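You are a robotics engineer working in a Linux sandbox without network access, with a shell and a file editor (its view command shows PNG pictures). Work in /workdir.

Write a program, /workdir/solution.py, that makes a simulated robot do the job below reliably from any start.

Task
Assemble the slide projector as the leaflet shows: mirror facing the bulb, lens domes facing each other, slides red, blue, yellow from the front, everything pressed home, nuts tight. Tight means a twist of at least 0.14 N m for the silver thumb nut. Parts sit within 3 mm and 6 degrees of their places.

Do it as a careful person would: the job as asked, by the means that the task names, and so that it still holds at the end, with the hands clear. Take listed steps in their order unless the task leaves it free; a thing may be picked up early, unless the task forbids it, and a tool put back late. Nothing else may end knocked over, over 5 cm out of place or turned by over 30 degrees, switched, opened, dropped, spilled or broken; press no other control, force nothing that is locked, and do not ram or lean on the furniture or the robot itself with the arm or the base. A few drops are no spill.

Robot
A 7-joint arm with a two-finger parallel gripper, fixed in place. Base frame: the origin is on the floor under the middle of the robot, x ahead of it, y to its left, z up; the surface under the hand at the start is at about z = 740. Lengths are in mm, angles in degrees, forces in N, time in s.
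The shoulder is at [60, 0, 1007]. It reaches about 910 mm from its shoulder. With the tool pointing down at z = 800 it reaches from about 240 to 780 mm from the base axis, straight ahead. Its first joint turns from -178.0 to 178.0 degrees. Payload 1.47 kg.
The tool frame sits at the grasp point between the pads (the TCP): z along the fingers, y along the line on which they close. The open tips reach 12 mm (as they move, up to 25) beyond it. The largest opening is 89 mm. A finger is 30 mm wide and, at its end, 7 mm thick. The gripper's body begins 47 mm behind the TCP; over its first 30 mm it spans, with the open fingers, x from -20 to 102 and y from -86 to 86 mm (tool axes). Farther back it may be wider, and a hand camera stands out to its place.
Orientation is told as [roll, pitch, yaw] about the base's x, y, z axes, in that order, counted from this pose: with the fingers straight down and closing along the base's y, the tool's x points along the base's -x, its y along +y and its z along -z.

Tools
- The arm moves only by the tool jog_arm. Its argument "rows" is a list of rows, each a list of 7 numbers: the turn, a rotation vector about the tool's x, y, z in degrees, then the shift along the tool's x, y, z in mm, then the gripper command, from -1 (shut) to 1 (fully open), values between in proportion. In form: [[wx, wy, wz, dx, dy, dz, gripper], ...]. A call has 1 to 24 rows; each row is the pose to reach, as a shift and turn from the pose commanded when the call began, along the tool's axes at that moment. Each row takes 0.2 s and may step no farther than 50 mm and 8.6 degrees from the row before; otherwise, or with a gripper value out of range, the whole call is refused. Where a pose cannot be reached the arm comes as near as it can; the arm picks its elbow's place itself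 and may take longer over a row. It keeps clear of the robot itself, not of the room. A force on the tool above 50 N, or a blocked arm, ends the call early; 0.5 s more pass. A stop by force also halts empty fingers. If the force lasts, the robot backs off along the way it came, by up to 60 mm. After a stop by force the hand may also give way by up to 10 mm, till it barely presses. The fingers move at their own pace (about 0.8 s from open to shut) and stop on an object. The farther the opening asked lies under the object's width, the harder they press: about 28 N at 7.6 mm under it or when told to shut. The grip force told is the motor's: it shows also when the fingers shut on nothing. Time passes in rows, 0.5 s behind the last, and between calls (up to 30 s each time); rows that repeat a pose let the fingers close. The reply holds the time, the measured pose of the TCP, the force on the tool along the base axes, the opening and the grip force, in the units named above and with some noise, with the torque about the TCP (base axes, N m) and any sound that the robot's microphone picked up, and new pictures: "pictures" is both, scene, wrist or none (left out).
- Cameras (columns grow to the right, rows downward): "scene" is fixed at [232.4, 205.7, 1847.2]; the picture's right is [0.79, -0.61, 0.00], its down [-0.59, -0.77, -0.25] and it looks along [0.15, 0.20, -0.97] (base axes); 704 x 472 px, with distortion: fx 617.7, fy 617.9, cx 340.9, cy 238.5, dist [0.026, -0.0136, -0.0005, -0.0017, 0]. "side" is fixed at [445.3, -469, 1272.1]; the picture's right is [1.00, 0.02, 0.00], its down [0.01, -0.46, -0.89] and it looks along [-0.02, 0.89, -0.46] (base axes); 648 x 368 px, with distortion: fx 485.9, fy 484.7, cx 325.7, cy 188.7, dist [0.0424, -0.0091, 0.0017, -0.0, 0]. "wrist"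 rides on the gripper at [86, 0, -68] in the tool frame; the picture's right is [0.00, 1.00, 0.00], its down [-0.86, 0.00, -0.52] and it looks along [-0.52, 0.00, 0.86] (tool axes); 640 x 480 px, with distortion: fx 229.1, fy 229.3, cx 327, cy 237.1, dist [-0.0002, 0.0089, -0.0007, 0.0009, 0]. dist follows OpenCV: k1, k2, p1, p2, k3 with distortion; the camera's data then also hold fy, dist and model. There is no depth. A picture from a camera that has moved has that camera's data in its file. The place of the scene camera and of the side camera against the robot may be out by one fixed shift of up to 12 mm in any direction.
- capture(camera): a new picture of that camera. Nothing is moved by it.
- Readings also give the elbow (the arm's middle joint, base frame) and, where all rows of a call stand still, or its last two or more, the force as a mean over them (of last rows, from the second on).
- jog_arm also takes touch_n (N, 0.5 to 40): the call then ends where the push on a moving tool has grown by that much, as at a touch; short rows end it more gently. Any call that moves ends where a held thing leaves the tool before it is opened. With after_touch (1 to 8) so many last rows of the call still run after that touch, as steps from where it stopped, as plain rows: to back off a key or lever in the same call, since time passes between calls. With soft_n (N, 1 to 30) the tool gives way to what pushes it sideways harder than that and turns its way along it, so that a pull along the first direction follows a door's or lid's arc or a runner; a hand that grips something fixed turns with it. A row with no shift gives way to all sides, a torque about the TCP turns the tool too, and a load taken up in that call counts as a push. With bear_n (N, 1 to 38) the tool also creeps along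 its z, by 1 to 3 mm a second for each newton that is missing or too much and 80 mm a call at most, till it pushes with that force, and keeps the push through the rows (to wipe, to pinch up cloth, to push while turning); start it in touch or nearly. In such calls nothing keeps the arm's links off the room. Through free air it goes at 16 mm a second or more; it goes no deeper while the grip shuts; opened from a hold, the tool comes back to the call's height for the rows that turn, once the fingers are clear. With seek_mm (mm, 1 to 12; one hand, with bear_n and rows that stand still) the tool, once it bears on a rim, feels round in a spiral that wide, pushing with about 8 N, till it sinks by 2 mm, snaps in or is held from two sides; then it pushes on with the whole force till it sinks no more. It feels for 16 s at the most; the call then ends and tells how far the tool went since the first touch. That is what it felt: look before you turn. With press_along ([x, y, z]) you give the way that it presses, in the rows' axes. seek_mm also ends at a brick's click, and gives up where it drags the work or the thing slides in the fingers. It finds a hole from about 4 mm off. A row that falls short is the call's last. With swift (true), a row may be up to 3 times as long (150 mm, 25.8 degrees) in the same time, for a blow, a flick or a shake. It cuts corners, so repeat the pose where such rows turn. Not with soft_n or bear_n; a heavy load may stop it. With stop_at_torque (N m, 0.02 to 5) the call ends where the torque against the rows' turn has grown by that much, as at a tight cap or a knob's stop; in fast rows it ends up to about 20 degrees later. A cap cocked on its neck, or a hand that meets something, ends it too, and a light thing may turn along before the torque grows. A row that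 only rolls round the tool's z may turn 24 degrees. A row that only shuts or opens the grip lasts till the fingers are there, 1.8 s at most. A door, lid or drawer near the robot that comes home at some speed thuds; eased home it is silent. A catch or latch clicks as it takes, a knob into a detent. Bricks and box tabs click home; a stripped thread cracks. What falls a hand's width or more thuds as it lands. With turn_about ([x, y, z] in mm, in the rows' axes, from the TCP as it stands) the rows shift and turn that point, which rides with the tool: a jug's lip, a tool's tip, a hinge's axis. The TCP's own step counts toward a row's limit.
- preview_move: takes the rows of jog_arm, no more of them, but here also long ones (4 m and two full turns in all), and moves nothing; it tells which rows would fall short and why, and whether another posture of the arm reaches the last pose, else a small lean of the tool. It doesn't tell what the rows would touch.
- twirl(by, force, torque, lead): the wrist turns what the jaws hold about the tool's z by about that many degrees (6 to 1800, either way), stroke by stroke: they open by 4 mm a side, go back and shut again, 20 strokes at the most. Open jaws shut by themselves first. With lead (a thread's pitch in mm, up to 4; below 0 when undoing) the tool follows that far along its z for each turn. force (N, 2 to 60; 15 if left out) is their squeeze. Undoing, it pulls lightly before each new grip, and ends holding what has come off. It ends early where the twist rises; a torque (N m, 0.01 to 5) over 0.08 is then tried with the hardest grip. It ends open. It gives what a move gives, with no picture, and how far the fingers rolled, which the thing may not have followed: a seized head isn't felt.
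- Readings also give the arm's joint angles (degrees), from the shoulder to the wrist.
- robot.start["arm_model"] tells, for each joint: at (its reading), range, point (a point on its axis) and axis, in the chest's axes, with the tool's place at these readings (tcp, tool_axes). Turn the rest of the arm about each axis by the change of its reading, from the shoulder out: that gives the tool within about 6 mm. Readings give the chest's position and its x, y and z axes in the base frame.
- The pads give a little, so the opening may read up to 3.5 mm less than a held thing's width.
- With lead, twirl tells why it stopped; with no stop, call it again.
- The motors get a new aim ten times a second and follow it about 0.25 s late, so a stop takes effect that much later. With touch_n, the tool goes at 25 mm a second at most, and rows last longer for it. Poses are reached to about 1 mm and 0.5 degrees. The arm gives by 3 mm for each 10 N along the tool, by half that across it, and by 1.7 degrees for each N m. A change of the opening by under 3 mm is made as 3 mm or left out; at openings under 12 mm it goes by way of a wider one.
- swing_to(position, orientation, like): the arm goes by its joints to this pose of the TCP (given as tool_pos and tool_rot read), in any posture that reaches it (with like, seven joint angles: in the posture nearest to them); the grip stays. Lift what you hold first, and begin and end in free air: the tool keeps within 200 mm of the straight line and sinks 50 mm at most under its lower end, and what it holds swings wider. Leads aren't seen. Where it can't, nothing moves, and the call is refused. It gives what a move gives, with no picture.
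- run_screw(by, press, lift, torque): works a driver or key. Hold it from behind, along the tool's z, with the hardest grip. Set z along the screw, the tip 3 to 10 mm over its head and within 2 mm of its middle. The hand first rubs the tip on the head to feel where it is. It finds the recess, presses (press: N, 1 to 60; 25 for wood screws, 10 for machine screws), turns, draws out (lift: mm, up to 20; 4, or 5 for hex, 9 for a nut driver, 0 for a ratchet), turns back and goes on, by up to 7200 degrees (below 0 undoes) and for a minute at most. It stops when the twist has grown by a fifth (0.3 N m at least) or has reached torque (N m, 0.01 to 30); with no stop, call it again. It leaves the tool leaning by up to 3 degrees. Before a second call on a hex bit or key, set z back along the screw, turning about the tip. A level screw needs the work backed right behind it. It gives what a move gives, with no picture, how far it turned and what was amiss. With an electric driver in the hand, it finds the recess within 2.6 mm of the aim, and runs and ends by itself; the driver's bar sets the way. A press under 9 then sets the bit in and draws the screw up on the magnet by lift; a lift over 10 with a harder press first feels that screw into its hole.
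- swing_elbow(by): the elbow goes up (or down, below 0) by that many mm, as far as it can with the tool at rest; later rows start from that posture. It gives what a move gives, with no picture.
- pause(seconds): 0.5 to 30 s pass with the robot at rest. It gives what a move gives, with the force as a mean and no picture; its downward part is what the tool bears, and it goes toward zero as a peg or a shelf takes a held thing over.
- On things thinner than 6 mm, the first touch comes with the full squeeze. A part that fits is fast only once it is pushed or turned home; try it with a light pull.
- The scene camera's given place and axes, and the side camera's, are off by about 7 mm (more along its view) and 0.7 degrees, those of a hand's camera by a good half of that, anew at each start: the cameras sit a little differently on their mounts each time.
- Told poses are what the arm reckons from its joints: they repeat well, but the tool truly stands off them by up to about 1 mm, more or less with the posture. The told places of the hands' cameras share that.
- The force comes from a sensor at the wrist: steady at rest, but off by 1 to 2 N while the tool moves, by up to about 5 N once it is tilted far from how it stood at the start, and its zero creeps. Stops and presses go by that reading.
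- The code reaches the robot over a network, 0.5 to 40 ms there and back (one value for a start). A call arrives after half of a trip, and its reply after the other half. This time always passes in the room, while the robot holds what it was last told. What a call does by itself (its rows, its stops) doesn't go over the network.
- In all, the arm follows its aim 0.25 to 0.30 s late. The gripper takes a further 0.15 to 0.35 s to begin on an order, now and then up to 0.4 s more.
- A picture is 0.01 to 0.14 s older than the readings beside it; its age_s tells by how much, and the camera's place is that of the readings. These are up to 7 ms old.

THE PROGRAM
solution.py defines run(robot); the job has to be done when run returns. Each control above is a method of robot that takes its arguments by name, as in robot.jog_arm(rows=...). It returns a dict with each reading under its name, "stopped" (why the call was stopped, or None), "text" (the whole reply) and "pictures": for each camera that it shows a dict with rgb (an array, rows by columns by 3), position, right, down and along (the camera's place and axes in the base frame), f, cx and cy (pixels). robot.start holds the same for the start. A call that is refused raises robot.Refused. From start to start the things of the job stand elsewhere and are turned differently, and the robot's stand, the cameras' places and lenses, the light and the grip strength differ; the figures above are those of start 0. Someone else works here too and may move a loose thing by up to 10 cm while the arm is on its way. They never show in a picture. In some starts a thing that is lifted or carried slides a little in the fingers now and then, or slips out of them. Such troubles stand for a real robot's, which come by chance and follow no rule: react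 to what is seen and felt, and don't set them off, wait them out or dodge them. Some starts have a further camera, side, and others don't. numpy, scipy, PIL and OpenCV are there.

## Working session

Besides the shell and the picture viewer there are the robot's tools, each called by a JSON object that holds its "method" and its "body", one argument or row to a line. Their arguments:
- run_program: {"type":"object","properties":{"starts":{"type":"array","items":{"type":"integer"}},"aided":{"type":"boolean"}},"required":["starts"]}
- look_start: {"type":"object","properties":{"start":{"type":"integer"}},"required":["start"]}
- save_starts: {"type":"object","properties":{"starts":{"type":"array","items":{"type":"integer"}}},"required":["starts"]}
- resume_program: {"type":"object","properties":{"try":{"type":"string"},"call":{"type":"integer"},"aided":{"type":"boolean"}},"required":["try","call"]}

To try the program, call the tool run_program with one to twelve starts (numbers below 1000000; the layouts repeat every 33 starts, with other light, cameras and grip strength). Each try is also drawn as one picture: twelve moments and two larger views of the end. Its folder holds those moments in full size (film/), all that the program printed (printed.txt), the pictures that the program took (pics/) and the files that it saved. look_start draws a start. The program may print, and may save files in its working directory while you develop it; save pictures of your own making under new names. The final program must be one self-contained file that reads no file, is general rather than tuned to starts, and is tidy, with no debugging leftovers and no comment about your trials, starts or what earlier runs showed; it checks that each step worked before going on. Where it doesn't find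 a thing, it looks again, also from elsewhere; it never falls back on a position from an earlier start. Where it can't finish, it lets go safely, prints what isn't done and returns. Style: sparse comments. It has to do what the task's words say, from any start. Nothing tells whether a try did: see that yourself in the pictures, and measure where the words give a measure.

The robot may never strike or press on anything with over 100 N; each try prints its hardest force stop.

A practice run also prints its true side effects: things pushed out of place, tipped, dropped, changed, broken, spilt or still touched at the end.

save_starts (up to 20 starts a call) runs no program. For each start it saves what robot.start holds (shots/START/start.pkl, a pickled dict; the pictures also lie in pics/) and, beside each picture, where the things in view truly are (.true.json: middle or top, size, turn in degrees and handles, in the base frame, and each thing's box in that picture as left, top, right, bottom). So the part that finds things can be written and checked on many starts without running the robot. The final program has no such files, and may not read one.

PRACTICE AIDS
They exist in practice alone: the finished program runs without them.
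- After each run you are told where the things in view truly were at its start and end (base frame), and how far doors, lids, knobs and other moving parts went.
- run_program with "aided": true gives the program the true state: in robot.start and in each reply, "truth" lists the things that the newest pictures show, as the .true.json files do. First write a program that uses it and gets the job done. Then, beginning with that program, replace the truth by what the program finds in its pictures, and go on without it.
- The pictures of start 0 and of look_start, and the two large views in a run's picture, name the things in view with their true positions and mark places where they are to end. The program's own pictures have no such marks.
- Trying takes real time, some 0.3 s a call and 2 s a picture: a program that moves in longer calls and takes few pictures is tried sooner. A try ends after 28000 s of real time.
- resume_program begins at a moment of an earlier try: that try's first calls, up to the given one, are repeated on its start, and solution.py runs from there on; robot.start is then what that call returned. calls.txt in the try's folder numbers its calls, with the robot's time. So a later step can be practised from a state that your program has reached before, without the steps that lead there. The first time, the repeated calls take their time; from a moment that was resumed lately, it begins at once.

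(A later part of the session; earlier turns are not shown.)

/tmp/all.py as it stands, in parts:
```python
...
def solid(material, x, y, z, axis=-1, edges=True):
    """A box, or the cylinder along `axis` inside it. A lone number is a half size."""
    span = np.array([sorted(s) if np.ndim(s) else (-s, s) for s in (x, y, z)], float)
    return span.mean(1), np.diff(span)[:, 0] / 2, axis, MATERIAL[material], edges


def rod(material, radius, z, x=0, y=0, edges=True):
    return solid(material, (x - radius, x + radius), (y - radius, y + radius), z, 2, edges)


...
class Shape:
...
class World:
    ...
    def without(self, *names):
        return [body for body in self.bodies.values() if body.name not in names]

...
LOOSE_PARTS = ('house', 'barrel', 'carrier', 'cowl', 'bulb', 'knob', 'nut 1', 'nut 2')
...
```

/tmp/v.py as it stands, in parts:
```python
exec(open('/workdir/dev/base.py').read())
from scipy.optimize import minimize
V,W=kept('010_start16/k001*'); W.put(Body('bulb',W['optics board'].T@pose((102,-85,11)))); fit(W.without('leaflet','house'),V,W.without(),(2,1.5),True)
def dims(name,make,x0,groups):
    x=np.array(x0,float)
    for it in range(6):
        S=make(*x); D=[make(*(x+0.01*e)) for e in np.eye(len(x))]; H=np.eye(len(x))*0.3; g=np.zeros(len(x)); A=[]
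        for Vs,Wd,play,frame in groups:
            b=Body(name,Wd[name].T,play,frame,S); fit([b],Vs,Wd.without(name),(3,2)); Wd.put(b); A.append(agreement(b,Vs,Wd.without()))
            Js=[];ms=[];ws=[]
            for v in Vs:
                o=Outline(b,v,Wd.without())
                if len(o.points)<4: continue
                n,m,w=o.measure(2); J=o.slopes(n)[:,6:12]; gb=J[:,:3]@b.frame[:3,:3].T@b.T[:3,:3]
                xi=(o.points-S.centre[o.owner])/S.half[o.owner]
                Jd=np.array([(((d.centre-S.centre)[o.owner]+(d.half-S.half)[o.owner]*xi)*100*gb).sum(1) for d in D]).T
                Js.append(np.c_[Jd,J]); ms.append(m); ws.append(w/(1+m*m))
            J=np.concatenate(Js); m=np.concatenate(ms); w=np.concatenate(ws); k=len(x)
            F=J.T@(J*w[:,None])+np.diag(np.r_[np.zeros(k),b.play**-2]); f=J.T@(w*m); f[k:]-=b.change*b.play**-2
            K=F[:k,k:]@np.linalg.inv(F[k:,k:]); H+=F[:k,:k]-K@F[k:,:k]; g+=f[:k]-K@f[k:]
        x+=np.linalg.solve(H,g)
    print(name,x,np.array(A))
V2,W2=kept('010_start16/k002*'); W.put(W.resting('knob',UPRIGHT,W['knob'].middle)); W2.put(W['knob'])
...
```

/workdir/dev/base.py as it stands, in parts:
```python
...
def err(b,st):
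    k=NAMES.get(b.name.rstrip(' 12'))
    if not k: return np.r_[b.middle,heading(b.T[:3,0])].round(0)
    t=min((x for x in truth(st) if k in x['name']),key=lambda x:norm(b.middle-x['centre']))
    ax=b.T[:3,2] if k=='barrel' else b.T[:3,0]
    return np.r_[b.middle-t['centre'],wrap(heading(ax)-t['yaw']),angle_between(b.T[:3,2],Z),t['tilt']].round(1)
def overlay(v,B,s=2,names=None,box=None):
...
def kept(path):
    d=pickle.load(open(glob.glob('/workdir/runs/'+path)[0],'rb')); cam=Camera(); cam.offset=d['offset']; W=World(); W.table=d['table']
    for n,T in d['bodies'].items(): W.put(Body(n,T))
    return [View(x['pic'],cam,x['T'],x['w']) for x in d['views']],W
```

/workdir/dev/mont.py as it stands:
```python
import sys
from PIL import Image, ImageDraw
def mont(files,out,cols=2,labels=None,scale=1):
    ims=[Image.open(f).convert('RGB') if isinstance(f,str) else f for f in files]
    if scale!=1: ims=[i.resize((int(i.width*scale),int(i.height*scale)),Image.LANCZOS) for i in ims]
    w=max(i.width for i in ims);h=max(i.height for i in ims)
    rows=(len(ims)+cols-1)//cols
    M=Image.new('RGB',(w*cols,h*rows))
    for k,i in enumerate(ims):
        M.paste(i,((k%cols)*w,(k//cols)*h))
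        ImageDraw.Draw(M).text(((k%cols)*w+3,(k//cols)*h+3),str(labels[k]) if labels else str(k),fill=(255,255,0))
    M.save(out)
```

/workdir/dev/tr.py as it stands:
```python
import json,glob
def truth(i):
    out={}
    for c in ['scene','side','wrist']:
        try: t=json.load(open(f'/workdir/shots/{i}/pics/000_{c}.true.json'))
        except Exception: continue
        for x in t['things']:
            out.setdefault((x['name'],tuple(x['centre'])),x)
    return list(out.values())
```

View /tmp/m.png

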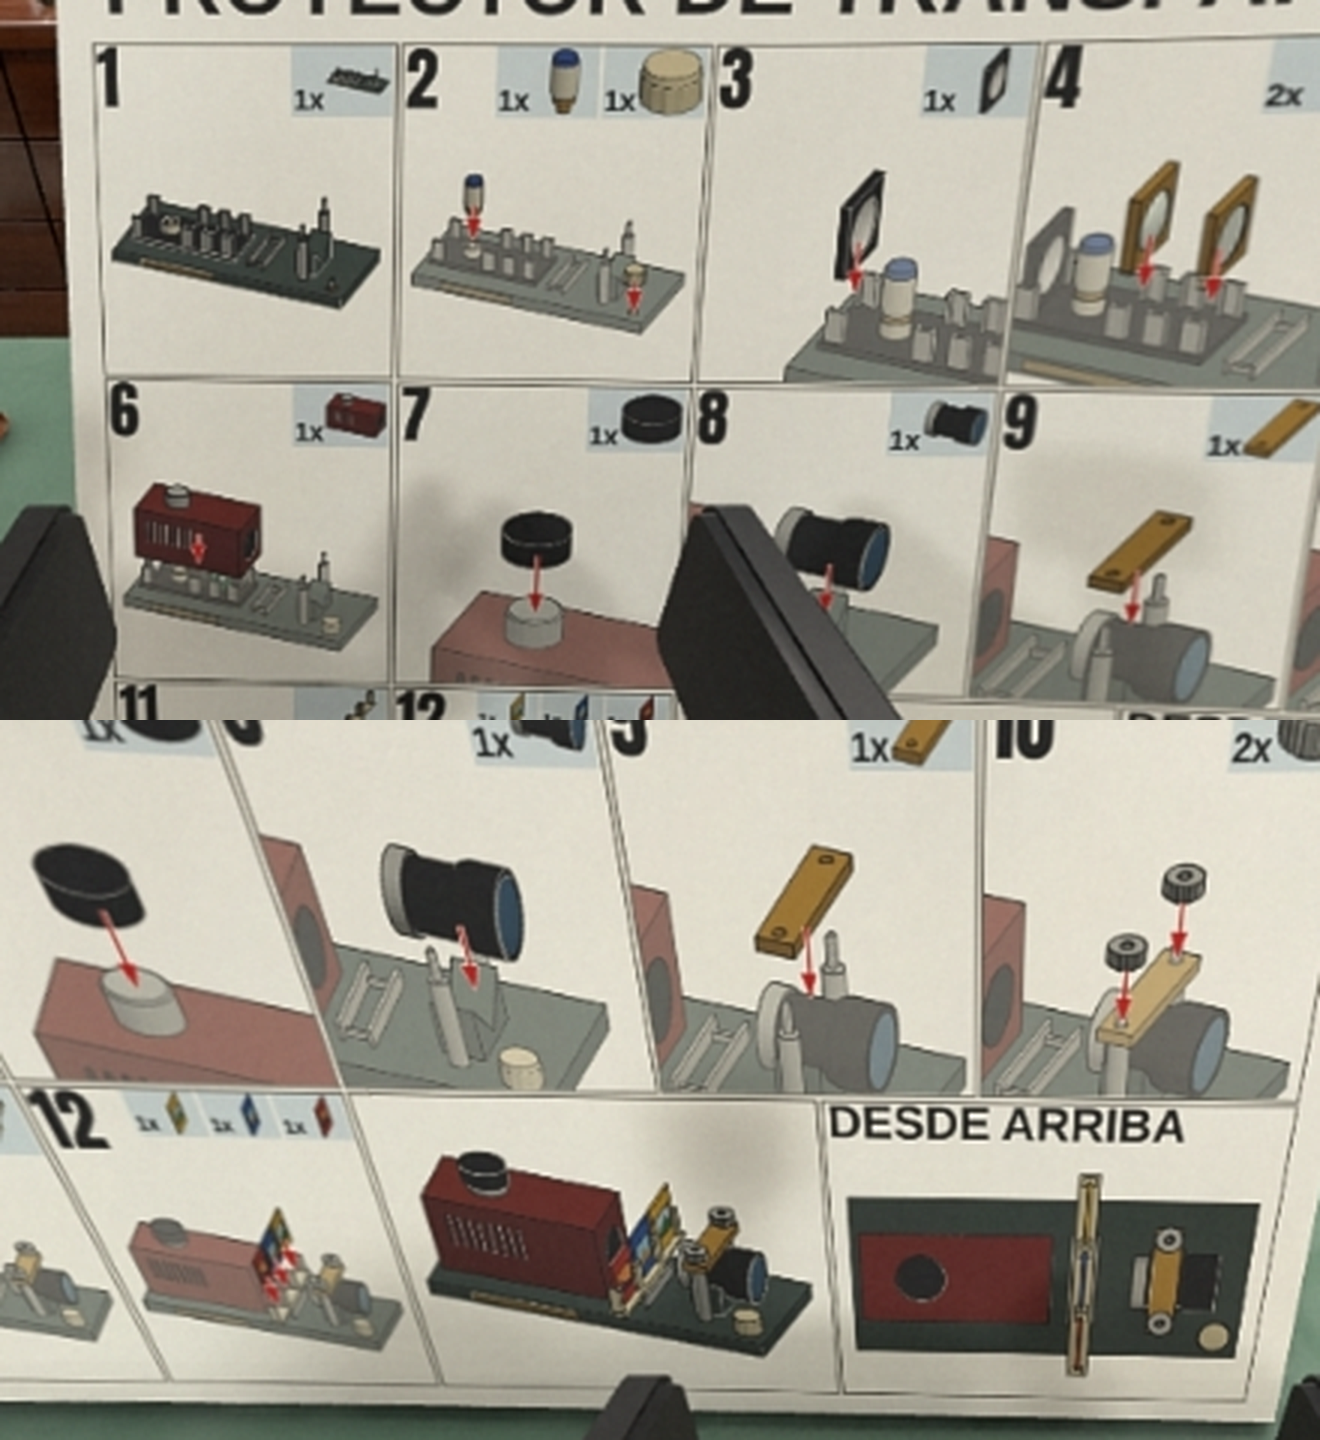

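```bash
cd /workdir; cat > /tmp/s.py <<'E'
exec(open('/workdir/dev/base.py').read())
src=open('/tmp/v.py').read(); exec(src[src.index('def dims'):src.index('V2,W2')])
G=[]
for k in ('k*_strap_aim*','k*_barrel_aim*','k*_nut_1_aim*','k*_yellow_slide_aim*','k*_carrier_aim*'):
    V,W=kept('012_start16/'+k); G.append((V,W,(2,2,1,.3,.3,.5),None))
dims('house',lambda r,z,a,b,h,t,cx,cr:Shape([solid('maroon',a,b,(0,h)),rod('maroon',cr,(h,t-1),cx),rod('steel',cr,(t-1,t),cx),solid('black',(a,a+.1),r,(z-r,z+r),0)]),(18,36,77,38.1,76.6,94.6,-28,16.9),G)
V,W=kept('012_start16/k001*'); 
for n in LOOSE_PARTS: print(n,err(W[n],16))
ims=[overlay(g[0][0],g[1].without(),1.5,['house'],(500,450)) for g in G[:3]]
for k in ('k*_lens_1.*','k*_lens_2_aim*','k*_mirror.*'):
    V,W=kept('012_start16/'+k); ims.append(overlay(V[0],[],1.5).crop((230,100,730,550)))
mont(ims,'/tmp/m.png',3)
E
python3 /tmp/s.py
```

```text
house [ 23.09  35.74  76.98  38.09  76.8   94.6  -28.3   16.8 ] [0.66 0.61 0.7  0.56 0.83]
house [-0.4  0.3 -0.4  0.2  6.1  6. ]
barrel [-0.3  0.2  0.3 -0.2 89.3 75. ]
carrier [  -0.3    0.2    0.1 -179.6    0.1    0. ]
cowl [-0.6  0.1 -0.1 -4.5  1.   0. ]
bulb [ 0.4 -0.3 -0.4 56.6  1.4  0. ]
knob [  -0.5    0.8   -1.1 -142.3    2.6    0. ]
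nut 1 [-0.7  0.4 -1.3 39.7  3.   0. ]
nut 2 [ 37.6 -37.3  -0.8 -11.1   2.9   0. ]
```

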